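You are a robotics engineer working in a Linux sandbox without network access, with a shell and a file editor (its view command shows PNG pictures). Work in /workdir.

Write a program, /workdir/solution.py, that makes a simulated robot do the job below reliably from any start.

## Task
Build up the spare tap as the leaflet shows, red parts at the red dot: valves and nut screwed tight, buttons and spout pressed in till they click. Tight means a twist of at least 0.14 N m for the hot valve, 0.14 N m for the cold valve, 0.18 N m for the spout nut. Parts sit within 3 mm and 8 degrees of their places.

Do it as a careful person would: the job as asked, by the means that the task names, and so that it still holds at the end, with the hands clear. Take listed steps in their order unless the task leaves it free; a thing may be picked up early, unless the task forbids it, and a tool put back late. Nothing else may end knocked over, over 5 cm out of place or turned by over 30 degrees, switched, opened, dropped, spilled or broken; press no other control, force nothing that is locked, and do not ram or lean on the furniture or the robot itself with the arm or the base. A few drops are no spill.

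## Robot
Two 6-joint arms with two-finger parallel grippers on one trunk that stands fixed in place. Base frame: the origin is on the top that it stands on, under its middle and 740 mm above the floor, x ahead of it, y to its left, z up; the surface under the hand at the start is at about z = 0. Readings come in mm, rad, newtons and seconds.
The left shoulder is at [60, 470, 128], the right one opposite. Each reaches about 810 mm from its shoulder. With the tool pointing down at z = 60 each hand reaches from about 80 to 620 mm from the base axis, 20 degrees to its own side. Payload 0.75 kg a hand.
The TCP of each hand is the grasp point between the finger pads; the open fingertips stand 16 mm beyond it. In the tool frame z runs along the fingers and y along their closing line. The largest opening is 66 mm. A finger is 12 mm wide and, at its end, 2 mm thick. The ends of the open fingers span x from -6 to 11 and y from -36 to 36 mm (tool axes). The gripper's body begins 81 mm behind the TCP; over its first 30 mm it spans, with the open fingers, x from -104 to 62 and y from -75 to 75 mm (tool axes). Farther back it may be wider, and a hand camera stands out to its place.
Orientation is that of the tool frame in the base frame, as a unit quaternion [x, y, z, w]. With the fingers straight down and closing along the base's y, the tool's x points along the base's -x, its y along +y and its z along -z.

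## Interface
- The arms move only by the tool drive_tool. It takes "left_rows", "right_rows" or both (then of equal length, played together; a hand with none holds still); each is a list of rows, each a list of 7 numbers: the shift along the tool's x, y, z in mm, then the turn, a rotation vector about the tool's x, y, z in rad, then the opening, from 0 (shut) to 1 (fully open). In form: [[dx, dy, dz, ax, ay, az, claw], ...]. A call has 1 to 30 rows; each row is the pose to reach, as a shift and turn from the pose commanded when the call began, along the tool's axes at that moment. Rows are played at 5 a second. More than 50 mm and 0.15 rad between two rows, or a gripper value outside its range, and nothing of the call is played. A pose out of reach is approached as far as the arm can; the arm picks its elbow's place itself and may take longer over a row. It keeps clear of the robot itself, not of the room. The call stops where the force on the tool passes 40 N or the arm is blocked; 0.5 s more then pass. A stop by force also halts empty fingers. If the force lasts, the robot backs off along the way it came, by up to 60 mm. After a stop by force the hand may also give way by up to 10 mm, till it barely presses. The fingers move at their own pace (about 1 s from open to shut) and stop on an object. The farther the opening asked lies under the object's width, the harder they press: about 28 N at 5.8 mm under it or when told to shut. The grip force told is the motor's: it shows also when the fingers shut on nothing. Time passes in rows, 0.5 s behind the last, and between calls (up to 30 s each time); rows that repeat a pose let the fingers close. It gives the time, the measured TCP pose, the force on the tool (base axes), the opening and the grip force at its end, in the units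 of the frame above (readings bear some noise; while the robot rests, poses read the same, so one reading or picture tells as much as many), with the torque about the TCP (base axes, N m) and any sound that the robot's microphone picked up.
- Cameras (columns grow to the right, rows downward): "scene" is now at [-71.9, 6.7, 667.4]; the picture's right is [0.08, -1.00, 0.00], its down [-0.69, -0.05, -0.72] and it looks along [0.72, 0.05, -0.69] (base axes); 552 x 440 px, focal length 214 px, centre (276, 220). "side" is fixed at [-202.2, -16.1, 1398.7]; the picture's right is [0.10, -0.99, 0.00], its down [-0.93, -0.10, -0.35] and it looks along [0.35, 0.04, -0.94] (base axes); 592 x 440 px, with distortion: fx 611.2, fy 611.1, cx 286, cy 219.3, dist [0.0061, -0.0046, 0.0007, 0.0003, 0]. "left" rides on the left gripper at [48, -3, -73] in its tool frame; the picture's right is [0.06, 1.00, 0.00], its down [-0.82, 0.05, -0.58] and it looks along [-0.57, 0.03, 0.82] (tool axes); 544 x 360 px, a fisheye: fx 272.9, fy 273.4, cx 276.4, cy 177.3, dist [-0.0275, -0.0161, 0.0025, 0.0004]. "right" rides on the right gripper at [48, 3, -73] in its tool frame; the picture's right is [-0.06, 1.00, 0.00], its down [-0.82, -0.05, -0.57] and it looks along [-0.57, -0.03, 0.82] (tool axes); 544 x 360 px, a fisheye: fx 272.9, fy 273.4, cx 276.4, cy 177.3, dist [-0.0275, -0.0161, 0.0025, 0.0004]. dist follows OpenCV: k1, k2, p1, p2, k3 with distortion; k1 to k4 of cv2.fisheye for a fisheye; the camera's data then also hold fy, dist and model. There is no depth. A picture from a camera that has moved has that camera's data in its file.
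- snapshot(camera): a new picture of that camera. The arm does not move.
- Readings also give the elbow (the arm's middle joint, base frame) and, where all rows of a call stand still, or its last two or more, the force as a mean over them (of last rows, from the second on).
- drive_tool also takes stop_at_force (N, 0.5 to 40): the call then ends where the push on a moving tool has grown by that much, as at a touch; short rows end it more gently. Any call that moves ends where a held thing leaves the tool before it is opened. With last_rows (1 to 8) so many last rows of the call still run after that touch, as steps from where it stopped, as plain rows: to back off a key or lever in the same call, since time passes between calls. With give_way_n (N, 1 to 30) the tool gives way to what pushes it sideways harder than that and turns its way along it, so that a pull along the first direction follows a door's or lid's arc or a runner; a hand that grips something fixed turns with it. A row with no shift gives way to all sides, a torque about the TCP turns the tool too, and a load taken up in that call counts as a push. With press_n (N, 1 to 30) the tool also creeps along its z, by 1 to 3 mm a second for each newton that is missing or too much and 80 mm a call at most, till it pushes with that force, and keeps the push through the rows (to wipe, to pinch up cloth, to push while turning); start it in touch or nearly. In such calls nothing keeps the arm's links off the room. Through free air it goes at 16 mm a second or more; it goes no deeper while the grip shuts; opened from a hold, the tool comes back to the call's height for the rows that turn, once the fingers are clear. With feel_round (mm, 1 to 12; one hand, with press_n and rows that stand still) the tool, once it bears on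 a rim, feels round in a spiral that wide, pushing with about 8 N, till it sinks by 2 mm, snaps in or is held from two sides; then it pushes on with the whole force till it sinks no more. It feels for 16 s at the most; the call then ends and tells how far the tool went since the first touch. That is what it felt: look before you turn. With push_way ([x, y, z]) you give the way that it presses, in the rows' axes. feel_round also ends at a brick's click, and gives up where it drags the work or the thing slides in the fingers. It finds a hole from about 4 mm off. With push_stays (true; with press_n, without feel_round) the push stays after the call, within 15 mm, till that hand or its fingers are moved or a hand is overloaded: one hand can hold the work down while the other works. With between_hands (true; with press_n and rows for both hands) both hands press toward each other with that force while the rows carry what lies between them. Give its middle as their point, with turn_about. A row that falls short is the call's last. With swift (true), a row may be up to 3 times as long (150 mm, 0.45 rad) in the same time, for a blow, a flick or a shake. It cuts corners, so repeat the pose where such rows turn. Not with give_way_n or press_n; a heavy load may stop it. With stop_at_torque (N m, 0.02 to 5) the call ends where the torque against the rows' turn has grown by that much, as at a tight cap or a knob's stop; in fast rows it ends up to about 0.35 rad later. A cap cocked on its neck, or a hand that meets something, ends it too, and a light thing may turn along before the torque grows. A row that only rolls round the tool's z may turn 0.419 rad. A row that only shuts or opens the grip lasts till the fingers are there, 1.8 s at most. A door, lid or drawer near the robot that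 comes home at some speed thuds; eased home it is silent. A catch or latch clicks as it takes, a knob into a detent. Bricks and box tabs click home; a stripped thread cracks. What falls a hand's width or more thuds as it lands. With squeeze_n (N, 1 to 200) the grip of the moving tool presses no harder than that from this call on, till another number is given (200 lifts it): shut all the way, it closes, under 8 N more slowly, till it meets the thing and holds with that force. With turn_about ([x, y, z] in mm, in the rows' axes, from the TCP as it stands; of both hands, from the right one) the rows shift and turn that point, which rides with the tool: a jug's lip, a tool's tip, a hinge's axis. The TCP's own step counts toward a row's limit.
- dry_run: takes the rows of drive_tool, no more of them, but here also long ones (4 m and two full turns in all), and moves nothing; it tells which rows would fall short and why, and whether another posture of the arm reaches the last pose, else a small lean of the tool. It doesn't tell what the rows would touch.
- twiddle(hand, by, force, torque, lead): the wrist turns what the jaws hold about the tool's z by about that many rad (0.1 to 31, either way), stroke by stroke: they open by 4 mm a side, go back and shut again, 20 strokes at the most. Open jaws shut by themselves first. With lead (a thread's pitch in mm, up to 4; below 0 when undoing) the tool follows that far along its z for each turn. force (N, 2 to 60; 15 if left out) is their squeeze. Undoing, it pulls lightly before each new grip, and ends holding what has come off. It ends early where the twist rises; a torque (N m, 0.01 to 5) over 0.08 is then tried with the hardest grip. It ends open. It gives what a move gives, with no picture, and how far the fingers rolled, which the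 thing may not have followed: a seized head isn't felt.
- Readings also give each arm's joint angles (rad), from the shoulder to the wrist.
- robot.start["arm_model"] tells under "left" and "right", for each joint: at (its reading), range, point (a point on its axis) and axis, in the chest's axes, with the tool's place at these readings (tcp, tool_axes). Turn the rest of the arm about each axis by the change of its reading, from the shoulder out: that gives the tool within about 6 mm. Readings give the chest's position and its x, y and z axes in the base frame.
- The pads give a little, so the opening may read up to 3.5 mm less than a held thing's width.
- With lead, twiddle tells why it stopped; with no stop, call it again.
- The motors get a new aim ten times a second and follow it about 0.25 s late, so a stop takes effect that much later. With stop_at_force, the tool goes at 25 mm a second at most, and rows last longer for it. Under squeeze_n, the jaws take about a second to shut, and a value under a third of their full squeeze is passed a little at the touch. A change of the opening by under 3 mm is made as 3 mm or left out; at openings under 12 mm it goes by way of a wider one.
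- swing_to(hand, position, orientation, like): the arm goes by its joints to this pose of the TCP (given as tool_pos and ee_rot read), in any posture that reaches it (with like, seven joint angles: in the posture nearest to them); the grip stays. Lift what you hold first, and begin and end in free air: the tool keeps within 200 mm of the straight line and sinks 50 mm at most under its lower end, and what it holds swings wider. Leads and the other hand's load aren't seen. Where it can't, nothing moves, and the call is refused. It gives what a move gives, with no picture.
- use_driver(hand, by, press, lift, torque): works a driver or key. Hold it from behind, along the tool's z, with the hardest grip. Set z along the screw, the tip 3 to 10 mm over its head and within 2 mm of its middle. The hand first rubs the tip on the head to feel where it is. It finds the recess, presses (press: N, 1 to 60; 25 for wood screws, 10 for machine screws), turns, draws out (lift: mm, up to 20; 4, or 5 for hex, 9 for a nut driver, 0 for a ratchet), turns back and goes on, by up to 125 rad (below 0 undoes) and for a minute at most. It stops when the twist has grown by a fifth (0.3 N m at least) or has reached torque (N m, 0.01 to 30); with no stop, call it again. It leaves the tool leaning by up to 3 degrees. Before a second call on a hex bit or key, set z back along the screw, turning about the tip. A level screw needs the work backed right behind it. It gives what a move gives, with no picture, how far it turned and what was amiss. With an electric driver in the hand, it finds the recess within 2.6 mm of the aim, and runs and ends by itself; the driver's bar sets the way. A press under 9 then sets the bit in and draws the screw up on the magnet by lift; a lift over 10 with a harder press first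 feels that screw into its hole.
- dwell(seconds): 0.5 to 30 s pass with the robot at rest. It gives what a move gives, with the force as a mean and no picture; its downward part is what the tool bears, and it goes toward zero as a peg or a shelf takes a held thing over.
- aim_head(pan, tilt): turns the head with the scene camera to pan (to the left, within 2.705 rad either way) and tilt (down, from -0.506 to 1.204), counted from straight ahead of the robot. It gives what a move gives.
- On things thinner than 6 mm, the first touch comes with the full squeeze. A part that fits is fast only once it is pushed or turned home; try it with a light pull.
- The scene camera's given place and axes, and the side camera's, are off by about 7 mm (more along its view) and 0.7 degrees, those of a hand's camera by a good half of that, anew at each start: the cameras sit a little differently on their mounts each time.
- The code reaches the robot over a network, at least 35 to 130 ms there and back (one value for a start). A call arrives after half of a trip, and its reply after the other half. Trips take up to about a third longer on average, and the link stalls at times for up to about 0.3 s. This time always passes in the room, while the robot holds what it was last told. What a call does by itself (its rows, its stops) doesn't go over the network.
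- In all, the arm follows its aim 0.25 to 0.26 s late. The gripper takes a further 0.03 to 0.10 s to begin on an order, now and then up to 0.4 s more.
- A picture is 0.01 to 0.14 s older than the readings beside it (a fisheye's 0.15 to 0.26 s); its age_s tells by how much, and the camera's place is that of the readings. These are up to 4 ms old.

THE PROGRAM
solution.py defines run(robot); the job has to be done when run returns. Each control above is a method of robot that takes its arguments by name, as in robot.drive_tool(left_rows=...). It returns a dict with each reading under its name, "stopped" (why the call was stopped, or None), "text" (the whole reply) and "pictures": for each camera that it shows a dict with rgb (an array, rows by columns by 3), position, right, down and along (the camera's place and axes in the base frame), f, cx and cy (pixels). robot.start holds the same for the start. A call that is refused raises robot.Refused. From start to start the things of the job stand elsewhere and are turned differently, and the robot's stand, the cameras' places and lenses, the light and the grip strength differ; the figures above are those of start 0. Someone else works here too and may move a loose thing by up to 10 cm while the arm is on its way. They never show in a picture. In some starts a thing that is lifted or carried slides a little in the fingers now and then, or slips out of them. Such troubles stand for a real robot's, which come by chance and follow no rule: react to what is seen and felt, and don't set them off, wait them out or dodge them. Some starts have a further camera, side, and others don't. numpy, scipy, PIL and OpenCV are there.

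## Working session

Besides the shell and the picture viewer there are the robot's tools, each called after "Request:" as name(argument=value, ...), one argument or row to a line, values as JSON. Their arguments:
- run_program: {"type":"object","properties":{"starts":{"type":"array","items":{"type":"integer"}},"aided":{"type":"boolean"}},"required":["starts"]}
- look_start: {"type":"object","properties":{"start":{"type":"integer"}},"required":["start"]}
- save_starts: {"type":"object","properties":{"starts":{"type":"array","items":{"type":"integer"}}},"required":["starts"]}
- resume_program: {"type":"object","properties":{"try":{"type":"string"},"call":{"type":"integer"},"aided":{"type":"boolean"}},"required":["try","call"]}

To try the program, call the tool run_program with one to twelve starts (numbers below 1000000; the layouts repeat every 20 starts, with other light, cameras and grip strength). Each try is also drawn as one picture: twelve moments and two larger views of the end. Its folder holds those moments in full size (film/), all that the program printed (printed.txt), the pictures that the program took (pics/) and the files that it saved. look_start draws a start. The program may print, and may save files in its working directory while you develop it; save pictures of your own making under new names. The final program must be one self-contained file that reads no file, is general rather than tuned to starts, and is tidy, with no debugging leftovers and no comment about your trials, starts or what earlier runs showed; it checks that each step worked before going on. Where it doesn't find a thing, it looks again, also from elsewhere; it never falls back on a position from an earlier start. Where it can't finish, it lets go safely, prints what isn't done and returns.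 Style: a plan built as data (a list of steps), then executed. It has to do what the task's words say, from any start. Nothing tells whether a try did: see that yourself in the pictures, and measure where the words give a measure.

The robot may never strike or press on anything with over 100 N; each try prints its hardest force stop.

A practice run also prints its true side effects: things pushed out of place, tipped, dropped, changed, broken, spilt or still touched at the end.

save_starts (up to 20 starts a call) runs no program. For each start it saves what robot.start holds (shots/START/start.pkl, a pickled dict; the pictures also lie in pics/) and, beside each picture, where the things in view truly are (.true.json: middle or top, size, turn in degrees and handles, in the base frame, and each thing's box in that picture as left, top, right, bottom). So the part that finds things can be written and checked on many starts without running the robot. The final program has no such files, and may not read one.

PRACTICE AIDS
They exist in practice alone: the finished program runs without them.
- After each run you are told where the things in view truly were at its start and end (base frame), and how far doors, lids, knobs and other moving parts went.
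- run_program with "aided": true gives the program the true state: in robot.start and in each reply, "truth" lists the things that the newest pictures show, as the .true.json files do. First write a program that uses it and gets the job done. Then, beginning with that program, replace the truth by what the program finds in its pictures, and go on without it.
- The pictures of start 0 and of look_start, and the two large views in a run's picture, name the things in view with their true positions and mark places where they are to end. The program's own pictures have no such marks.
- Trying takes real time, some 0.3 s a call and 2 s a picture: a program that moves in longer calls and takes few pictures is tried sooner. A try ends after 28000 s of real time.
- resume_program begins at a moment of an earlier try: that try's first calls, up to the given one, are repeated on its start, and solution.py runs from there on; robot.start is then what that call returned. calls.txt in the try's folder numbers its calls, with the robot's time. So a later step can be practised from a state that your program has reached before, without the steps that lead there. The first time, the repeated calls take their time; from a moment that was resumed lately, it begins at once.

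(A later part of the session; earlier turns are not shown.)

```bash
cd /workdir && cat src/c_kit.py src/d_arm.py
```

```text
# ---------------------------------------------------------------------------
# The shapes of the kit. A part's origin is the middle of its foot; the
# board's is the middle of its top, and the body's lies under its middle port.
# ---------------------------------------------------------------------------

RIM = "rim"
PORT_Y = 75.0
SPOUT_RADIUS, SPOUT_BEND, SPOUT_STEM = 8.0, 55.0, 125.0


def disc(middle, facing, radius):
    return Turned([(0, -0.5), (radius, -0.5), (radius, 0, RIM), (0, 0)], along(middle, facing))


def board_shape():
    solids = [box(-140, 140, -339.5, 339.5, -24, -1.1, uprights=False), box(-26.3, -9.5, -106.9, 106.9, 0, 15.6)]
    for side in (1, -1):
        solids += [box(-9.5, 46, 94.6 * side, 106.9 * side, 0, 15.6), box(24.5, 43.7, 22.3 * side, 49.8 * side, 0, 26.1)]
    return solids


def body_shape():
    solids = [Turned([(0, 0), (15, 0), (14.7, 63), (14.7, 64, RIM), (10, 64), (9, 61, RIM), (9, 40), (0, 40)]),
              rod([0, -PORT_Y, 20], [0, PORT_Y, 20], 13.9)]
    for side in (1, -1):
        port = side * PORT_Y * Y
        solids += [
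            Turned([(0, 0), (19.1, 0), (19.1, 58.1, RIM), (15, 57.8, RIM), (15, 56), (11, 56), (10.3, 54.9, RIM),
                    (10.3, 30), (0, 30)], pose(port)),
            Turned([(0, 15), (11, 15), (11, 32), (17, 32), (17, 46), (13, 46), (23.5, 62), (23.5, 66), (10, 66),
                    (10, 72), (0, 72)], along(port + 20 * Z, X), outline=False),
            disc(port + [-18.4, 0, 39.8], -X, 5.8), disc([0, 43 * side, 33.9], Z, 4.1)]
    return solids


def valve_shape():
    corners = np.arange(6) * np.pi / 3
    return [Turned([(0, 0), (10, 0), (10, 10.2), (14.1, 10.2), (14.1, 11.7, RIM), (10.4, 11.7), (10.3, 27),
                    (10.4, 37.6, RIM), (8.5, 39.5), (3.7, 39.5), (3.7, 63), (3, 63), (3, 69), (0, 69)]),
            prism(list(zip(13.85 * np.cos(corners), 13.85 * np.sin(corners))), 11.7, 27)]


def head_shape():
    solids = [Turned([(4, 0), (11, 0), (11, 16.4), (11.6, 17.4, RIM), (4.35, 18.3, RIM)], outline=False)]
    for way in (X, Y, -X, -Y):
        solids += [rod(10 * way + 13.1 * Z, 20.8 * way + 13.1 * Z, 3.2), Ball(24.3 * way + 13.1 * Z, 4.45)]
    return solids


def spout_shape():
    """The neck bends toward -x."""
    bend = [[SPOUT_BEND * (np.cos(a) - 1), 0, SPOUT_STEM + SPOUT_BEND * np.sin(a)] for a in np.linspace(0, np.pi, 13)]
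    line = [[0, 0, 10], *bend]
    outlet = Turned([(0, 0), (9.8, 0, RIM), (9.8, 15), (0, 15)], pose([-2 * SPOUT_BEND, 0, SPOUT_STEM - 6]))
    foot = Turned([(0, 0), (SPOUT_RADIUS, 0, RIM), (SPOUT_RADIUS, 10), (0, 10)])
    return [foot, outlet] + [rod(a, b, SPOUT_RADIUS) for a, b in zip(line, line[1:])]


SHAPES = {
    "board": board_shape(),
    "body": body_shape(),
    "jumper": [Turned([(0, 0), (9.05, 0), (9.05, 1, RIM), (9.3, 5.7, RIM), (3.9, 5.7), (3.9, 33.8, RIM), (3, 35.2, RIM),
                       (0, 35.2)])],
    "washer": [Turned([(10.7, 0), (14.5, 0, RIM), (14.7, 2.3, RIM), (10.7, 2.3, RIM)])],
    "valve": valve_shape(),
    "seal": [Turned([(8.5, 0.5), (11, 0), (12.5, 1.8, RIM), (11, 3.6), (9, 3.6), (8.3, 2, RIM)], outline=False)],
    "nut": [Turned([(15, 0), (17.6, 0), (17.9, 15.6, RIM), (16.3, 18.2, RIM), (10.6, 18.4, RIM), (8.7, 16, RIM)])],
    "shroud": [Turned([(17, 0), (19.05, 0), (19.05, 30.9, RIM), (15.9, 34.5, RIM), (4.6, 34.3, RIM)])],
    "head": head_shape(),
    "button": [Turned([(0, 0), (8.7, 0), (8.7, 0.4, RIM), (8.95, 9.9, RIM), (7.5, 11.5), (0, 11.5)])],
    "spout": spout_shape(),
}

# A finger's outline as the hand's camera sees it; y counts from the finger's tip.
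FINGER_LINES = np.array([
    [(7.8, 0.08, 15.7), (-1.7, 0.08, 15.5)], [(-3.15, 0.45, 11.15), (-22.05, 5.63, -41.7)],
    [(9.0, 1.55, 13.6), (15.85, 16.2, -20.65)], [(11.75, 5.8, -45.6), (18.25, 6.65, -52.55)],
    [(15.75, 7.6, -56.3), (5.1, 7.2, -56.5)], [(7.05, 4.2, -26.9), (8.85, 6.45, -40.15)]])
FINGER_BLOCKS = [
    [(9.4, -0.6, 16.7), (-3.1, -0.6, 16.7), (9.4, 1.5, 16.7), (-3.1, 1.5, 16.7), (21, 4, -39), (21, 26, -39),
     (-32, 7, -67), (-32, 36, -67), (19, 7, -67)],
    [(x, y, z) for x, z in ((18, -36), (26, -41), (29, -49), (26, -57), (19, -62), (19, -90), (7, -90), (7, -36))
     for y in (4, 36)]]


def finger_shape(opening):
    return [Block((np.array(corners) + Y * opening / 2) * [1, side, 1]) for corners in FINGER_BLOCKS for side in (1, -1)]


def finger_edges(opening):
    lines = [(line + Y * opening / 2) * [1, side, 1] for line in FINGER_LINES for side in (1, -1)]
    return np.vstack([line_samples(a, b, np.zeros(3), np.array([48, 0, -73]), 0.015) for a, b in lines]).reshape(-1, 3, 3)


# ---------------------------------------------------------------------------
# The arms
# ---------------------------------------------------------------------------

DOWN = np.diag([-1.0, 1.0, -1.0])
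FULL_OPENING = 66.0
JOINTS = [0, 1, 3, 4, 5, 6]
LEAST_ELBOW = 0.45  # rad; a straighter arm is hard to steer
FRICTION_LAG = np.array([0.0025, 0.011, 0.006, 0.003, 0.003, 0.003])  # rad that a sliding joint trails its aim
STIFFNESS = np.array([100, 250, 220, 40, 40, 8.5])  # N m / rad


class Setback(Exception):
    """A step didn't go as it should."""


def spread(shift, turn):
    """A covariance of small motions, from their usual shift (mm) and turn (degrees)."""
    return np.diag(np.r_[np.broadcast_to(shift, 3), np.radians(np.broadcast_to(turn, 3))] ** 2)


class Linkage:
    """An arm's kinematics in the base frame."""

    def __init__(self, model, chest):
        self.rest = np.array(model["at"])[JOINTS]
        self.limits = np.array(model["range"])[JOINTS]
        self.axes = unit(np.array(model["axis"])[JOINTS])
        self.points = np.array(model["point"])[JOINTS] + chest
        tool_axes = Rotation.from_matrix(np.array(model["tool_axes"]).T).as_matrix()
        self.tool = pose(np.array(model["tcp"]) + chest, tool_axes)
        self.waist_way, self.roll_way = np.sign(self.axes[0] @ Z), np.sign(self.axes[5] @ tool_axes[:, 2])

    def forward(self, joints):
        """The tool's pose, and its step for each joint's turn."""
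        link, axes, points = np.eye(4), [], []
        for axis, point, angle in zip(self.axes, self.points, joints - self.rest):
            axes.append(link[:3, :3] @ axis)
            points.append(apply(link, point))
            link = link @ nudge(np.r_[0, 0, 0, axis * angle], point)
        tool = link @ self.tool
        return tool, np.hstack([np.cross(axes, tool[:3, 3] - np.array(points)), axes]).T

    def solve(self, goal, joints):
        """The joint angles near the given ones that put the tool at a pose; None if there are none."""
        for _ in range(30):
            tool, rates = self.forward(joints)
            miss = step_to(tool, goal)
            if abs(miss[:3]).max() < 0.01 and abs(miss[3:]).max() < 1e-4:
                return joints
            change = np.linalg.lstsq(rates, miss, rcond=None)[0]
            joints = joints + change / max(1, abs(change).max() / 0.3)
        return None

    def allows(self, joints, margin=0.05):
        return joints is not None and ((joints > self.limits[:, 0] + margin) & (joints < self.limits[:, 1] - margin)).all()


class Calibration:
    """A Kalman filter for where the hands truly are in the board's frame.

    Its state is a correction to the base's pose and, for each arm, the offsets of its joints,
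    the sag of three of them, and a remainder that holds only near the present posture.
    """

    REMAINDER = spread([1.0, 1.0, 0.6], 0.12)

    def __init__(self, base, doubt):
        self.base = base
        self.state = np.zeros(36)
        self.doubt = np.zeros((36, 36))
        self.doubt[:6, :6] = doubt
        for first in (6, 21):
            self.doubt[first:first + 9, first:first + 9] = np.diag(np.radians([1.3] * 6 + [0.4] * 3) ** 2)
            self.doubt[first + 9:first + 15, first + 9:first + 15] = self.REMAINDER

    def stand(self, state=None):
        """The base's pose in the board's frame."""
        return nudge((self.state if state is None else state)[:6], np.zeros(3)) @ self.base

    def bend(self, arm, joints, state):
        own = state[arm.slots]
        load = arm.linkage.forward(joints)[1][2] / 400
        return own[:6] + np.r_[0, own[6] * load[1], own[7] * load[2], 0, own[8] * load[4], 0]

    def tool(self, arm, joints, state=None):
        state = self.state if state is None else state
        bent = arm.linkage.forward(joints + self.bend(arm, joints, state))[0]
        return self.stand(state) @ stepped(bent, state[arm.slots][9:])

    def joints_for(self, arm, goal, joints):
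        goal = stepped(inverse(self.stand()) @ goal, -self.state[arm.slots][9:])
        bent = arm.linkage.solve(goal, joints + self.bend(arm, joints, self.state))
        return None if bent is None else bent - self.bend(arm, bent, self.state)

    def camera_rates(self, arm):
        """The camera's step for a change in each part of the state."""
        eye = self.tool(arm, arm.joints) @ arm.mount
        rates = np.zeros((6, len(self.state)))
        for slot in [*range(6), *arm.slots]:
            state = self.state + 1e-4 * (np.arange(len(self.state)) == slot)
            rates[:, slot] = step_to(eye, self.tool(arm, arm.joints, state) @ arm.mount) / 1e-4
        return rates

    def travel(self, arm, distance):
        keep, slots = np.exp(-distance / 200), arm.slots[9:]
        self.state[slots] *= keep
        self.doubt[slots] *= keep
        self.doubt[:, slots] *= keep
        self.doubt[np.ix_(slots, slots)] += (1 - keep ** 2) * self.REMAINDER + spread(0.1, 0.04)

    def unsettle(self, shift, turn):
        """Allows for the board's having slid by about this much."""
        self.doubt[:6, :6] += spread([shift, shift, 0], [0, 0, turn])

    def learn(self, rates, step, remaining):
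        """Takes in a picture, which moved the camera by step and left it with the covariance remaining."""
        before = rates @ self.doubt @ rates.T
        gain = self.doubt @ rates.T @ np.linalg.inv(before)
        self.state = self.state + gain @ step
        self.doubt = self.doubt - gain @ (before - remaining) @ gain.T


class Arm:
    """An arm's readings and moves. Its poses are the true ones, in the board's frame."""

    def __init__(self, robot, side, calibration):
        self.robot, self.side, self.calibration = robot, side, calibration
        self.slots = np.arange(15) + (6 if side == "left" else 21)
        self.linkage = Linkage(robot.start["arm_model"][side], np.array(robot.start["chest position"]))
        self.joints = None
        self.read(robot.start)
        self.aim = self.joints
        self.droop = np.zeros(6)
        self.adrift = False
        self.sounds = []
        self.opening = self.width
        self.mount = self.find_mount(Picture(robot.start["pictures"][side]))

    def find_mount(self, picture):
        """The camera's pose on the hand, from where it sees the open fingers."""
        told = picture.eye = inverse(self.linkage.forward(self.joints)[0]) @ picture.eye
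        doubt, rows = spread(4.5, 0.3), finger_edges(self.width)
        tips = rows[rows[:, 0, 2] > -25]
        picture.eye = stepped(told, -search(picture, tips, told[:3, 3], spread(4.5, 0.01)))
        plain = 0.5 * picture.smooth @ COLOUR_AXES.T / np.float32(np.percentile(picture.smooth, 70))
        for widths in ((4, 2.5), (2.5, 1.5), (1, 0.8)):
            edges = Edges(picture, rows[picture.inside(picture.pixels(rows[:, 0]))], 10, plain)
            step, _ = settle(edges, -edges.rates(picture.eye[:3, 3]), np.linalg.inv(doubt), step_to(picture.eye, told), widths)
            picture.eye = stepped(picture.eye, step)
        return picture.eye

    def read(self, reply):
        told = pose(reply[f"{self.side}_tool_pos"], Rotation.from_quat(reply[f"{self.side}_ee_rot"]).as_matrix())
        rough = np.array(reply[f"{self.side}_joint angles"])[JOINTS]
        joints = self.linkage.solve(told, rough)
        joints = rough if joints is None else joints
        if self.joints is not None:
            self.calibration.travel(self, abs(joints - self.joints) @ [400, 300, 300, 150, 150, 60])
        self.joints = joints
        self.width = reply[f"{self.side}_grip_width"]
        self.force = np.array(reply[f"{self.side}_ft_force"])
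        self.torque = np.array(reply[f"{self.side}_ft_torque"])
        return reply

    def tool(self):
        return self.calibration.tool(self, self.joints)

    def posture(self, goal):
        """The joint angles for a pose, with the wrist bent as at the start; None if it is out of easy reach."""
        joints = self.linkage.rest.copy()
        shoulder = apply(self.calibration.stand(), self.linkage.points[1])
        ahead = self.calibration.tool(self, joints)[:3, 3] - shoulder
        joints[0] += self.linkage.waist_way * wrap(heading(goal[:3, 3] - shoulder) - heading(ahead))
        across = (inverse(self.calibration.tool(self, joints)) @ goal)[:3, 1]
        joints[5] += self.linkage.roll_way * (heading(across) - np.pi / 2)
        joints = self.calibration.joints_for(self, goal, joints)
        if joints is not None:
            joints[5] = wrap(joints[5])
        return joints if self.linkage.allows(joints) and joints[2] > LEAST_ELBOW else None

    def path(self, goals, pace=35, joints=None):
        """Joint angles along straight lines through the goals, pace mm apart; None if the arm can't follow."""
        joints = self.joints if joints is None else joints
        start, found = self.calibration.tool(self, joints), []
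        for goal in goals:
            step = step_to(start, goal)
            count = int(np.ceil(max(np.linalg.norm(step[:3]) / pace, np.linalg.norm(step[3:]) / 0.12, 1)))
            for share in np.arange(1, count + 1) / count:
                joints = self.calibration.joints_for(self, stepped(start, share * step), joints)
                if not self.linkage.allows(joints, 0.01):
                    return None
                found.append(joints)
            start = goal
        return found

    def sweep(self, start, end, shift=45, turn=0.14):
        """Joint angles that run evenly from one posture to another, in steps that fit into rows."""
        rates = self.linkage.forward((start + end) / 2)[1] @ (end - start)
        count = int(np.ceil(max(np.linalg.norm(rates[:3]) / shift, np.linalg.norm(rates[3:]) / turn, 1)))
        return list(np.linspace(start, end, count + 1)[1:])

    def send(self, rows, aim, **options):
        rows = [[*map(float, row), self.opening / FULL_OPENING] for row in rows]
        reply = self.read(self.robot.drive_tool(**{f"{self.side}_rows": rows}, **options))
        self.aim = self.joints if reply["stopped"] else aim
        self.adrift = self.adrift or bool(reply["stopped"])
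        self.sounds += [reply["heard"]] if reply.get("heard") else []
        return reply

    def play(self, aims, **options):
        """Sends the joints' aims as rows."""
        aims = [aim for start, end in zip([self.aim, *aims], aims) for aim in self.sweep(start, end)]
        for first in range(0, len(aims), 30):
            back = inverse(self.linkage.forward(self.aim)[0])
            moves = [back @ self.linkage.forward(aim)[0] for aim in aims[first:first + 30]]
            rows = [np.r_[move[:3, 3], rotvec(move)] for move in moves]
            stopped = self.send(rows, aims[first:first + 30][-1], **options)["stopped"]
            if stopped:
                raise Setback(f"the {self.side} arm stopped: {stopped}")

    def anchor(self):
        """After a stop the robot's aim isn't known exactly; a swing to the present pose sets it anew."""
        tool = self.linkage.forward(self.joints)[0]
        self.aim, self.adrift, self.droop = self.joints, False, np.zeros(6)
        self.read(self.robot.swing_to(
            hand=self.side, position=tool[:3, 3].tolist(), like=np.insert(self.joints, 2, 0).tolist(),
            orientation=Rotation.from_matrix(tool[:3, :3]).as_quat().tolist()))

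    def lag(self):
        return self.aim - self.droop - self.joints

    def follow(self, path, **options):
        """Follows joint angles in free air. The aims run ahead by what the joints' friction holds back."""
        aims, last = [], self.joints
        lead = np.clip(self.lag(), -FRICTION_LAG, FRICTION_LAG)
        for joints in path:
            sliding = np.clip((joints - last) / FRICTION_LAG, -1, 1)
            lead = lead + abs(sliding) * (np.sign(sliding) * FRICTION_LAG - lead)
            aims.append(joints + lead + self.droop)
            last = joints
        self.play(aims + aims[-1:], **options)
        self.droop = self.droop + 0.25 * abs(sliding) * np.clip(last - self.joints, -FRICTION_LAG, FRICTION_LAG)

    def move(self, *goals, pace=35, **options):
        path = self.path(goals, pace)
        if path is None:
            raise Setback(f"the {self.side} arm can't reach that far")
        self.follow(path, **options)

    def miss(self, goal, point):
        """The step that a point of the tool's frame still has to make for the tool to be at the goal."""
        return step_to(self.tool() @ pose(point), goal @ pose(point))

    def rates(self, point):
        """The step that a point of the tool's frame makes for each joint's turn."""
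        tool, rates = self.linkage.forward(self.joints)
        rates[:3] += np.cross(rates[3:].T, tool[:3, :3] @ point).T
        return turning(self.calibration.stand()) @ rates

    def peck(self, step, point, rise=14):
        """Lifts the tool and sets it down again with its aim moved by a step. The joints trail alike each time."""
        ways = np.linalg.inv(self.rates(point))
        base = self.aim + ways @ step
        self.play([base + ways[:, 2] * rise * share for share in (0.6, 1, 1, 0.65, 0.35, 0.15, 0, 0)])

    def shift(self, step, point):
        """Moves the aim by a step, slowly; the tool may be in touch."""
        count = int(np.ceil(np.linalg.norm(step[:3]) / 3 + 1e-6))
        aim = self.aim + np.linalg.solve(self.rates(point), step)
        self.play([*np.linspace(self.aim, aim, count + 1)[1:], aim])

    def bear(self, force, point):
        """Moves the aim toward where a point of the tool's frame bears just this force, given in the base's axes."""
        tool, rates = self.linkage.forward(self.joints)
        lever = tool[:3, :3] @ point / 1000
        missing = np.r_[(force - self.force) / 1000, np.cross(lever, force) - self.torque]
        self.play([self.aim - 0.6 * missing @ rates / STIFFNESS] * 2)

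    def roll(self, angle, sink=0.0, rate=0.4, **options):
        """Turns the tool about its z axis and sinks along it. Tells whether something stopped it."""
        count = int(np.ceil(abs(angle) / rate + 1e-6))
        rows = [np.array([0, 0, sink, 0, 0, angle]) * min(row / count, 1) for row in range(1, count + 2)]
        aim = self.linkage.forward(self.aim)[0] @ pose(sink * Z, rot(angle * Z))
        aim = self.linkage.solve(aim, self.aim + self.linkage.roll_way * angle * np.eye(6)[5])
        return self.send(rows, aim, **options)["stopped"]

    def creep(self, goal, point, leeway=0.0):
        """A short move. The shoulder sticks and jumps most, so it rests where the other joints can do it;
        so does the elbow where the height is right to within the leeway."""
        rates, miss = self.rates(point), self.miss(goal, point)
        change = np.linalg.solve(rates, miss)
        if np.linalg.norm(miss[:3]) < 10 and np.linalg.norm(miss[3:]) < 0.025:
            level = abs(miss[2]) < leeway
            rates[:, 1:3 if level else 2] = 0
            weighted = rates.T * np.array([1, 1, 0 if level else 1, 25, 25, 25]) ** 2
            change = np.linalg.solve(weighted @ rates + np.diag([1, 1, 1, 40, 1, 10]) * 25, weighted @ miss)
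        way = np.sign(change) * (abs(change) * np.linalg.norm(rates * np.repeat([1, 40], 3)[:, None], axis=0) > 0.25)
        lead = way * np.maximum(FRICTION_LAG - way * self.lag(), -0.3 * np.minimum(abs(change), FRICTION_LAG))
        count = int(np.ceil(np.linalg.norm(miss[:3]) / 3 + 1e-6))
        self.play([self.aim + lead + abs(way) * change * min(row / count, 1) for row in range(1, count + 2)])

    def trim(self, goal, point, within, leeway=1.5, tries=10):
        """Creeps on till the point is as near to its goal as asked, sideways and in height."""
        for _ in range(tries):
            miss = self.miss(goal, point)
            if np.hypot(*miss[:2]) < within and abs(miss[2]) < leeway and np.linalg.norm(miss[3:]) < 0.025:
                return True
            self.creep(goal, point, leeway)
        return False

    def jaws(self, opening, **options):
        self.opening = float(np.clip(opening, 0, FULL_OPENING))
        self.send(np.zeros((3, 6)), self.aim, **options)

    def release(self, opening):
        """Takes the strain off the joints and opens the fingers."""
        self.opening = min(opening, FULL_OPENING)
        self.play([self.joints + self.droop] * 3)

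    def rolled(self):
        """The wrist's turn about the tool's z from the middle of its range."""
        return self.linkage.roll_way * self.joints[5]

    def twist(self):
        """The torque with which the wrist turns on, in N m."""
        return -self.torque @ self.linkage.forward(self.joints)[0][:3, 2]
```

```bash
cd /workdir && cat src/e_bench.py src/f_room.py dev/y1.py dev/devfoot.py dev/b.sh dev/lib.py dev/vl.py
```

```text
# ---------------------------------------------------------------------------
# The bench: where the things are, kept up to date from the hands' pictures
# ---------------------------------------------------------------------------

STANDING = spread([0.25, 0.25, 0.05], [0.05, 0.05, 0.1])
IN_HAND = spread([0.5, 0.2, 0.3], [0.7, 1.2, 0.5])
FAIR_MATCH = 0.12
FAINT_MATCH = 0.07


class Thing:
    """A thing's place and doubt are in the board's frame or, while an arm holds it, in that tool's frame."""

    def __init__(self, kind, place, doubt, colour=None):
        self.kind, self.colour, self.solids = kind, colour, SHAPES[kind]
        self.skin = np.concatenate([apply(solid.frame, solid.skin()) for solid in self.solids])
        self.place, self.doubt = place, doubt
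        self.holder = None
        self.match = 0.0

    def where(self):
        return self.place if self.holder is None else self.holder.tool() @ self.place

    def hand_to(self, holder, doubt):
        place, self.holder, self.doubt = self.where(), holder, doubt
        self.place = place if holder is None else inverse(holder.tool()) @ place


class Sighting:
    """A fit of a hand's camera, and of all things in its view, to one picture."""

    def __init__(self, things, arm, picture, camera_doubt):
        self.arm, self.picture = arm, picture
        self.expected = picture.eye = arm.tool() @ arm.mount
        self.places = {thing: thing.place for thing in things}
        self.doubts = {thing: thing.doubt + (IN_HAND if thing.holder else STANDING * (thing.kind != "board"))
                       for thing in things}
        self.matches, self.samples, self.match, self.camera_doubt = {}, {}, 0.0, camera_doubt
        firm = [thing for thing in things if not thing.holder and np.trace(thing.doubt[:3, :3]) < 5]
        self.search_camera(firm)
        self.search_things([thing for thing in things if thing not in firm])
        self.refine(things, camera_doubt)

    def frame(self, thing):
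        if thing.holder is self.arm:
            return self.picture.eye @ inverse(self.arm.mount)
        return thing.holder.tool() if thing.holder else np.eye(4)

    def where(self, thing):
        return self.frame(thing) @ self.places[thing]

    def scenery(self, but=None):
        fingers = finger_shape(self.arm.width), self.picture.eye @ inverse(self.arm.mount)
        return [fingers] + [(thing.solids, self.where(thing)) for thing in self.places if thing is not but]

    def outlines(self, things):
        found = {thing: visible_edges(self.picture, thing.solids, self.where(thing), self.scenery(thing)) for thing in things}
        return {thing: rows for thing, rows in found.items() if len(rows) >= 8}

    def search_camera(self, things):
        rows = np.concatenate([np.zeros((0, 3, 3)), *self.outlines(things).values()])
        if len(rows) >= 30:
            eye = self.expected[:3, 3]
            self.picture.eye = inverse(nudge(search(self.picture, rows, eye, self.camera_doubt), eye)) @ self.expected

    def search_things(self, things):
        for thing, rows in self.outlines(things).items():
            axes = turning(self.frame(thing))
            step = search(self.picture, rows, self.where(thing)[:3, 3], axes @ self.doubts[thing] @ axes.T)
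            self.places[thing] = stepped(self.places[thing], axes.T @ step)

    def refine(self, things, camera_doubt):
        picture = self.picture
        for widths in ((3, 2, 1.3), (1.3, 0.9)):
            outlines = self.outlines(things)
            if not outlines:
                return
            edges = Edges(picture, np.concatenate(list(outlines.values())), 7)
            owner = np.repeat(np.arange(len(outlines)), [len(rows) for rows in outlines.values()])
            standing = np.array([thing.holder is not self.arm for thing in outlines])[owner]
            rates = np.zeros((len(owner), 1 + len(outlines), 6))
            rates[:, 0] = -edges.rates(picture.eye[:3, 3]) * standing[:, None]
            for i, thing in enumerate(outlines):
                rates[owner == i, 1 + i] = edges.rates(self.where(thing)[:3, 3], owner == i) @ turning(self.frame(thing))
            rates = rates.reshape(len(owner), -1)
            prior = block_diag(*[np.linalg.inv(doubt) for doubt in [camera_doubt] + [self.doubts[t] for t in outlines]])
            back = [step_to(picture.eye, self.expected)] + [step_to(self.places[t], t.place) for t in outlines]
            step, known = settle(edges, rates, prior, np.concatenate(back), widths)
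            picture.eye = stepped(picture.eye, step[:6])
            for thing, own in zip(outlines, step[6:].reshape(-1, 6)):
                self.places[thing] = stepped(self.places[thing], own)
        matches, remaining = edges.match(rates @ step), np.linalg.inv(known)
        self.camera_doubt = remaining[:6, :6]
        self.match = matches[standing].sum() / (standing.sum() + 10)
        for i, thing in enumerate(outlines):
            self.doubts[thing] = remaining[6 * i + 6:6 * i + 12, 6 * i + 6:6 * i + 12]
            self.matches[thing], self.samples[thing] = matches[owner == i].mean(), (owner == i).sum()


class Bench:
    def __init__(self, robot):
        self.robot = robot
        self.calibration = Calibration(np.eye(4), spread([1, 1, 2], [0.2, 0.2, 0.2]))
        self.arms = {side: Arm(robot, side, self.calibration) for side in ("left", "right")}
        self.board = Thing("board", np.eye(4), spread(0.01, 0.001))
        self.body = Thing("body", pose([10, 0, 0]), spread([0.5, 0.5, 0.05], [0.05, 0.05, 0.3]))
        self.things = [self.board, self.body]

    def snapshot(self, arm):
        picture = Picture(self.robot.snapshot(camera=arm.side)["pictures"][arm.side])
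        picture.eye = arm.tool() @ arm.mount
        return picture

    def look(self, arm, picture=None):
        """Takes a picture and learns from it where the hand is, and the things that match it."""
        picture = picture or self.snapshot(arm)
        rates = self.calibration.camera_rates(arm)
        sighting = Sighting(self.things, arm, picture, rates @ self.calibration.doubt @ rates.T)
        if sighting.match > FAIR_MATCH:
            self.calibration.learn(rates, step_to(sighting.expected, picture.eye), sighting.camera_doubt)
        for thing in self.things:
            thing.match = sighting.matches.get(thing, 0.0) * (thing.holder is arm or sighting.match > FAIR_MATCH)
            if thing.match > FAINT_MATCH:
                thing.place, thing.doubt = sighting.places[thing], sighting.doubts[thing]
        return sighting


# ---------------------------------------------------------------------------
# Room to move in
# ---------------------------------------------------------------------------

TIP = 15.8  # the fingertips' place along the tool's z
PALM = [box(-24, 24, -77, 77, -101, -77), box(-122, 15, -27, 27, -140, -88),
        box(15, 63, -12, 12, -93, -68), box(-42, 42, -42, 42, -225, -133)]
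FINGER = Block([(x, y, TIP) for x in (-3, 9.5) for y in (0, 2.5)]
               + [(x, y, z) for x in (-30, 30) for y in (4, 33) for z in (-42, -77)])
ROOMY = 15.0  # mm of gap that leave nothing to wish for
CROSSING = 85.0  # mm over the board at which fingertips and loads cross it


class Room:
    """What a hand and its load have to keep clear of: the things, the board, and the leaflet's place behind it."""

    def __init__(self, things, arm, but=None):
        clouds = [apply(thing.place, thing.skin) for thing in things if not thing.holder and thing is not but]
        self.points, self.firsts = np.concatenate(clouds), np.cumsum([0] + [len(cloud) for cloud in clouds[:-1]])
        self.tree = cKDTree(self.points)
        self.arm = arm
        self.ends = np.concatenate([[TIP * Z]] + [apply(thing.place, thing.skin) for thing in things if thing.holder is arm])

    def gaps(self, tool, opening):
        points = apply(inverse(tool), self.points)
        beside = np.c_[points[:, 0], abs(points[:, 1]) - opening / 2, points[:, 2]]
        gaps = np.array([block.gaps(points) for block in PALM] + [FINGER.gaps(beside)])
        x, _, z = apply(tool, np.concatenate([block.corners for block in PALM])).T
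        load = self.tree.query(apply(tool, self.ends), distance_upper_bound=ROOMY)[0].min()
        return np.r_[z.min(), (160 + 0.3 * z - x).min(), np.minimum.reduceat(gaps, self.firsts, axis=1).ravel(), load]

    def crowding(self, tool, opening):
        """A cost for little room. The fingers and the load are watched, and need less of it."""
        gaps = self.gaps(tool, opening)
        gaps[-1 - len(self.firsts):] += ROOMY - 4
        return (np.maximum(ROOMY - gaps, 0) ** 2).sum()

    def awkwardness(self, tools, opening):
        """A cost for working at these poses: little room, a leaning hand, a stretched arm or a twisted wrist."""
        postures = [self.arm.posture(tool) for tool in tools]
        if any(joints is None for joints in postures):
            return np.inf
        return (max(self.crowding(tool, opening) for tool in tools) + 100 * angle_between(tools[0][:3, 2], -Z)
                + max(4 * joints[5] ** 2 + 40 * max(1.4 - joints[2], 0) ** 2 for joints in postures))

    def above(self, tool, height):
        """The pose straight above where the lowest point has this height, or as near to that as the arm reaches."""
        rise = max(height - apply(tool, self.ends)[:, 2].min(), 0)
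        while rise > 0 and self.arm.posture(raised(tool, rise)) is None:
            rise -= 8
        return raised(tool, max(rise, 0))

    def route(self, goal, opening):
        """Joint angles that lead up, across and down to the goal, as low as there is room."""
        arm, start, routes = self.arm, self.arm.tool(), []
        least = min(self.gaps(start, opening).min(), self.gaps(goal, opening).min(), ROOMY) - 2
        for height in np.arange(CROSSING, 300, 25):
            rising, top = arm.path([self.above(start, height)], pace=25), arm.posture(self.above(goal, height))
            sinking = None if top is None else arm.path([goal], pace=25, joints=top)
            if rising and sinking:
                path = rising + arm.sweep(rising[-1], top, 35, 0.13) + sinking
                routes.append((min(self.gaps(arm.calibration.tool(arm, joints), opening).min() for joints in path), path))
                if routes[-1][0] > least:
                    break
        gap, path = max(routes, key=lambda route: route[0], default=(-np.inf, None))
        if gap < min(least, 4):
            raise Setback(f"the {arm.side} hand finds no free way")
        return path
def cheat_find(f, part):
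    b = f.bench; b.robot.snapshot(camera='scene')
    c = [t for t in b.robot.truth if any(n in t['name'] for n in NAMES[part.kind].split('|'))]
    say('TRUTH', [(t['name'], np.array(t['centre']) - ORIGIN[0], t['yaw'], t['tilt']) for t in c])
    others = [t.place[:2, 3] for t in b.things if t.kind == part.kind and t is not part]
    c = [t for t in c if all(np.linalg.norm((np.array(t['centre']) - ORIGIN[0])[:2] - o) > 8 for o in others)]
    if not c or c[0]['tilt'] > 10 or part.kind == 'spout': return False
    t = c[0]; part.place = pose(np.r_[(np.array(t['centre']) - ORIGIN[0])[:2], t['foot_top_z'][0] - 24], rot(Z * np.radians(t['yaw'] + 90))); part.doubt = spread([1, 1, 0.5], [0.3, 0.3, 2])
    return True
def steps(f, first=0, last=99):
    b = f.bench
    for n, step in list(enumerate(PLAN))[first:last]:
        checkpoint(f, n); say('STEP', n, step.text)
        if (step.kind, step.port) not in f.parts:
            free = [t for t in b.things if t.kind == step.kind and t.colour == step.colour and t not in f.parts.values()]
            f.parts[step.kind, step.port] = min(free, key=lambda t: np.linalg.norm(t.place[:3, 3] - f.spot(step.port)[:3, 3]))
        part = FOCUS[0] = f.parts[step.kind, step.port]
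        for attempt in range(4):
            try: step.skill(f, part, step.port); break
            except Setback as e:
                say('SETBACK', e); print('step', n, 'call', b.robot.calls, 'setback', e); checkpoint(f, f'{n}_{attempt}')
                f.back_off(part)
                if not part.holder and not cheat_find(f, part): print(LOG[-1]); return
        else: return
    checkpoint(f, last); f.park(); print('done', b.robot.calls, NL[0])
def experiment(robot):
    if RESUME:
        f = restore(robot, glob.glob(f'/workdir/runs/{RESUME[0]:03d}_*')[0] + f'/ck_{RESUME[1]}.pkl'); return steps(f, int(str(RESUME[1]).split('_')[0]), *RESUME[2:])
    f = Fitter(Rec(robot)); b = f.bench; cheat_survey(b)
    for a in b.arms.values(): b.look(a)
    for side, s in (('right', -1), ('left', 1)):
        f.use(b.arms[side]); f.travel(down([-110, 140 * s, 170], -30 * s)); b.look(f.arm)
    steps(f)


# ======================= development only =======================
import pickle, os, time, copy, sys, traceback
np.set_printoptions(precision=1, suppress=True, linewidth=200)
VERB = [1]; NL = [0]; RECS = []; LOG = []
def say(*a):
    LOG.append(' '.join(str(x) for x in a))
    if RECS: open('trace.txt', 'a').write(LOG[-1] + '\n')
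class Rec:
    """robot proxy that logs all calls"""
    def __init__(s, robot, start=None):
        s._r = robot; s.start = start or robot.start; s.Refused = robot.Refused; s.calls = 0; s.log = []; s.truth = robot.start.get('truth'); s.t = 0; s.shot = None; s.known = {}; RECS.append(s)
    def __getattr__(s, name):
        f = getattr(s._r, name)
        def call(**kw):
            r = f(**kw); s.calls += 1
            s.log.append((name, kw, {k: v for k, v in r.items() if k not in ('pictures', 'text')}))
            if 'truth' in r: s.truth = r['truth']
            if 't' in r: s.t = r['t']
            if name == 'snapshot': s.shot = r['pictures'][kw['camera']]
            extra = [l for l in r.get('text', '').split('\n') if name != 'snapshot' and l and not l.startswith(('t:', 'left', 'right', 'chest', 'head pan', 'stops so far'))]
            if extra or r.get('stopped'): say(f'   [{s.calls} {name}] ' + ' | '.join(extra))
            return r
        return call
ARMF = ('joints', 'width', 'mount', 'aim', 'opening', 'droop', 'adrift', 'sounds', 'force', 'torque')
def state_of(b):
    return dict(things=[(t.kind, t.colour, t.place.copy(), t.doubt.copy(), t.holder and t.holder.side, t.match) for t in b.things],
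                arms={k: {f: copy.deepcopy(getattr(a, f)) for f in ARMF} for k, a in b.arms.items()},
                cal=(b.calibration.base.copy(), b.calibration.state.copy(), b.calibration.doubt.copy()))
def set_state(b, st):
    b.things = []
    for kind, colour, place, doubt, holder, seen in st['things']:
        t = Thing(kind, place.copy(), doubt.copy(), colour); t.holder = holder and b.arms[holder]; t.match = seen; b.things.append(t)
    b.board, b.body = b.things[:2]
    for k, a in b.arms.items():
        for f in ARMF: setattr(a, f, copy.deepcopy(st['arms'][k][f]))
    b.calibration.base, b.calibration.state, b.calibration.doubt = (x.copy() for x in st['cal'])
_look = Bench.look
FOCUS = [None]
NAMES = {'jumper': 'jumper', 'washer': 'washer', 'valve': 't valve|d valve', 'seal': 'seal', 'nut': 'nut', 'shroud': 'shroud', 'head': 'head', 'button': 'button', 'spout': 'neck'}
HALF = {'jumper': 17.6, 'washer': 1.1, 'valve': 34.6, 'seal': 1.8, 'nut': 9.2, 'shroud': 17.2, 'head': 9.1, 'button': 5.7}
def true_of(b, part, truth=None, origin=None):
    """nearest true thing of that kind: centre in the board's frame, yaw, tilt"""
    truth = truth or b.robot.truth
    if not truth: return None
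    origin = ORIGIN[0] if origin is None else origin
    c = [(np.array(t['centre']) - origin, t['yaw'], t['tilt']) for t in truth if any(n in t['name'] for n in NAMES[part.kind].split('|'))]
    return min(c, key=lambda x: np.linalg.norm(x[0] - part.where()[:3, 3]), default=None)
ORIGIN = [np.zeros(3)]
def look(self, arm, picture=None, **kw):
    picture = picture or self.snapshot(arm)
    before = state_of(self); e0 = arm.tool(); t0 = time.process_time()
    s = _look(self, arm, picture, **kw)
    d = step_to(e0, arm.tool()); p = FOCUS[0]
    shot = dict(self.robot.shot); ok, shot['rgb'] = cv2.imencode('.png', picture.rgb)
    pickle.dump(dict(shot=shot, side=arm.side, before=before, after=state_of(self), eye=picture.eye, match=s.match, truth=self.robot.truth, call=self.robot.calls, origin=ORIGIN[0],
                     focus=self.things.index(p) if p in self.things else None, matches={self.things.index(t): (m, s.samples[t]) for t, m in s.matches.items()}), open(f'L{NL[0]:03d}.pkl', 'wb'))
    line = f'  L{NL[0]} {arm.side[0]} c{self.robot.calls} m{s.match:.2f} corr{d[:3]} F{arm.force} cpu{time.process_time()-t0:.1f}'
    if p is not None:
        W = p.where(); t = true_of(self, p)
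        line += f' | {p.kind} m{s.matches.get(p, 0):.2f}/{s.samples.get(p, 0)} at{W[:3,3]} tilt{np.degrees(W[:2,2])} yaw{np.degrees(heading(W[:3,0])):.0f}'
        if p.holder: line += f' hand{p.place[:3,3]}'
        if t: line += f' true{t[0] - Z * HALF.get(p.kind, 0)} {t[1]} {t[2]}'
    say(line); NL[0] += 1
    return s
Bench.look = look
def traced(cls, name, show=lambda *a, **k: ''):
    f = getattr(cls, name)
    def g(self, *a, **k):
        r = f(self, *a, **k); say(f'    {name}', show(self, r, *a, **k)); return r
    setattr(cls, name, g)
def yaw_of(T): return np.degrees(heading(-T[:3, 0]))
traced(Arm, 'jaws', lambda s, r, *a, **k: f'{a[0]} -> {s.width} grip {s.robot.log[-1][2][s.side + "_gripper_force"]}')
traced(Arm, 'trim', lambda s, r, g, p, *a, **k: f'{r} c{s.robot.calls} miss{s.miss(g, p)[:3]}')
traced(Arm, 'peck', lambda s, r, st, p, **k: f'c{s.robot.calls} step{st[:3]} -> {apply(s.tool(), p)} F{s.force}')
traced(Arm, 'roll', lambda s, r, a, *x, **k: f'{a:.3f} q{s.joints[5]:.3f} twist {s.twist():.2f} w{s.width} F{s.force}')
traced(Arm, 'bear', lambda s, r, f, p: f'{f[2]:.0f} F{s.force} T{10*s.torque} at{apply(s.tool(), p)} w{s.width}')
traced(Fitter, 'travel', lambda s, r, g: f'{s.arm.side[0]} c{s.arm.robot.calls} to{g[:3,3]} yaw{yaw_of(g):.0f} miss{s.arm.miss(g, Z)[:3]} elbow{s.arm.joints[2]:.2f}')
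def cheat_survey(b, truth=None):
    body = [t for t in truth or b.robot.truth if t['name'] == 'mixer body'][0]
    ORIGIN[0] = np.array([body['centre'][0] - 37, body['centre'][1], 24.])
    b.calibration.base = pose(-ORIGIN[0])
    D = spread([0.5, 0.5, 0.05], [0.05, 0.05, 1])
    for s, col in ((1, 'red'), (-1, 'blue')):
        for k, x, y, z in [('jumper', -90, 160, 0), ('washer', -90, 100, 10), ('shroud', 55, 165, 0), ('head', 25, 260, 0), ('valve', -15, 175, 1), ('button', -60, 245, 0)]:
            b.things.append(Thing(k, pose([x, s * y, z], rot(Z * np.radians(-20 * s)) if k == 'head' else None), D, col if k in ('valve', 'button') else None))
    b.things += [Thing('seal', pose([-90, 35, 10]), D), Thing('nut', pose([-90, -35, 0]), D),
                 Thing('spout', pose([112.4, -245.8, 1], rot([-0.05, 0, 0]) @ rot(-Z * np.pi / 2)), spread([1, 1, 0.3], [1, 1, 4]))]
def down(p, yaw=0): return pose(p, rot(Z * np.radians(yaw)) @ DOWN)
def lean(p, yaw, tilt): return pose(p, rot(Z * np.radians(yaw)) @ rot(-Y * np.radians(tilt)) @ DOWN)
def checkpoint(f, name):
    b = f.bench; st = state_of(b); st.update(calls=b.robot.calls, start={k: v for k, v in b.robot.start.items()}, NL=NL[0], origin=ORIGIN[0], arm=f.arm and f.arm.side,
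        parts={k: b.things.index(t) for k, t in f.parts.items()}, done=f.done)
    st['start']['pictures'] = {k: v for k, v in st['start']['pictures'].items() if k in b.arms}
    pickle.dump(st, open(f'ck_{name}.pkl', 'wb')); say('checkpoint', name, 'after call', b.robot.calls)
def restore(robot, path):
    st = pickle.load(open(path, 'rb'))
    f = Fitter(Rec(robot, st['start'])); b = f.bench; set_state(b, st); b.robot.calls = st['calls']; NL[0] = st['NL']; ORIGIN[0] = st['origin']
    f.arm = st['arm'] and b.arms[st['arm']]; f.parts = {k: b.things[i] for k, i in st['parts'].items()}; f.done = st['done']
    return f
def run(robot):
    t0 = time.time()
    try: experiment(robot)
    except Exception: print(traceback.format_exc()[-700:].replace('^', '').replace('~', ''))
    finally:
        print('wall', round(time.time() - t0), 'cpu', round(time.process_time()))
        if RECS: pickle.dump(RECS[-1].log, open('log.pkl', 'wb'))
#!/bin/bash
# usage: dev/b.sh dev/yN.py ["(run, checkpoint[, last])"]
cd /workdir
cat src/[a-y]_*.py dev/devfoot.py $1 > solution.py
echo "import glob; RESUME = ${2:-None}" >> solution.py
python3 -m py_compile solution.py
import glob,pickle,sys,os,time
_src=''.join(open(f).read() for f in sorted(glob.glob('/workdir/src/[a-y]_*.py')))+open('/workdir/dev/devfoot.py').read()
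open('/tmp/_all.py','w').write(_src)
exec(compile(_src,'/tmp/_all.py','exec'))
Bench.look=_look
class Fake:
    Refused=Exception
    def __init__(s,n=0): s.start=pickle.load(open(f'/workdir/shots/{n}/start.pkl','rb'))
_B=[]
def loadlook(f,when='after'):
    r=pickle.load(open(f,'rb')); shot=dict(r['shot']); shot['rgb']=cv2.imdecode(shot['rgb'],1); c=Picture(shot)
    if not _B: _B.append(Bench(Fake()))
    b=copy.copy(_B[0]); b.calibration=copy.copy(b.calibration); b.arms={k:copy.copy(a) for k,a in b.arms.items()}
    for a in b.arms.values(): a.calibration=b.calibration
    set_state(b,r[when]); a=b.arms[r['side']]; c.eye=r['eye'] if when=='after' else a.tool()@a.mount; c.name=f.split('/')[-1][:-4]+' '+r['side']; c.rec=r
    return b,a,c
def loadsnap(f):
    r=pickle.load(open(f,'rb')); h=list(r['pictures'])[0]; c=Picture(r['pictures'][h]); c.truth=r.get('truth'); c.state=r.get('state'); c.hand=h; c.name=f.split('/')[-1][:-4]
    c.told=c.eye.copy()
    return c
def toolpose(st,h): return pose(st[h+'_tool_pos'],Rotation.from_quat(st[h+'_ee_rot']).as_matrix())
def draw(c,rowsets,S=2,crop=None,flip=True,label=None,gamma=0.8):
    rgb=(255*(c.rgb/255.)**gamma).astype(np.uint8)
    im=cv2.resize(rgb,None,fx=S,fy=S,interpolation=cv2.INTER_CUBIC)
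    cols=[(0,255,0),(255,0,255),(0,255,255),(255,255,0)]
    for k,rows in enumerate(rowsets):
        P=rows[:,0] if rows.ndim==3 else rows
        for u in (c.pixels(P)+0.5)*S-0.5:
            if abs(u).max()<5000: cv2.circle(im,tuple(np.round(u*8).astype(int)),7 if S>2 else 4,cols[k%4],-1,cv2.LINE_AA,3)
    if crop: im=im[int(crop[1]*S):int(crop[3]*S),int(crop[0]*S):int(crop[2]*S)]
    im=np.ascontiguousarray(im[::-1,::-1] if flip else im)
    cv2.putText(im,label or getattr(c,'name',''),(3,14),0,0.45,(255,255,0),1,cv2.LINE_AA)
    return im
def overlay(b,a,c,**kw):
    s=Sighting.__new__(Sighting); s.arm,s.picture,s.places=a,c,{t:t.place for t in b.things}; o=s.outlines(b.things); e=[np.zeros((0,3,3))]
    return draw(c,[np.concatenate(e+[r for t,r in o.items() if not t.holder]),np.concatenate(e+[r for t,r in o.items() if t.holder])],**kw)
def sheet(ims,cols,out='/workdir/v/a.png'):
    h=max(i.shape[0] for i in ims); w=max(i.shape[1] for i in ims)
    W=np.zeros((h*((len(ims)+cols-1)//cols),w*cols,3),np.uint8)
    for k,i in enumerate(ims): W[k//cols*h:k//cols*h+i.shape[0],k%cols*w:k%cols*w+i.shape[1]]=i
    cv2.imwrite(out,W[...,::-1])
"""view looks: vl.py run idx... [-c cols] [-s scale] [--crop x0 y0 x1 y1] [-n no overlay]"""
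import argparse
from lib import *
p=argparse.ArgumentParser(); p.add_argument('run'); p.add_argument('idx',nargs='*'); p.add_argument('-c',type=int,default=3); p.add_argument('-s',type=float,default=1.0)
p.add_argument('--crop',nargs=4,type=int); p.add_argument('-n',action='store_true'); p.add_argument('-b',action='store_true'); p.add_argument('-z',action='store_true'); A=p.parse_args()
d=glob.glob(f'/workdir/runs/{int(A.run):03d}_*')[0]; idx=[]
for s in A.idx: idx+=list(range(int(s.split('-')[0]),int(s.split('-')[-1])+1))
if A.z: A.crop=A.crop or (180,20,370,210); A.s=A.s if A.s!=1 else 2
ims=[]
for i in idx:
    b,a,c=loadlook(f'{d}/L{i:03d}.pkl','before' if A.b else 'after')
    ims.append(draw(c,[],S=A.s,crop=A.crop) if A.n else overlay(b,a,c,S=A.s,crop=A.crop))
sheet(ims,A.c)
```

```bash
cd /workdir/dev && export OMP_NUM_THREADS=1 OPENBLAS_NUM_THREADS=1 && python3 vl.py 43 65 66 67 68 71 80 -z -s 2.4 && cp ../v/a.png ../v/b.png && python3 vl.py 43 65 66 67 68 71 80 -z -s 2.4 -n
```

```text
(no output)
```

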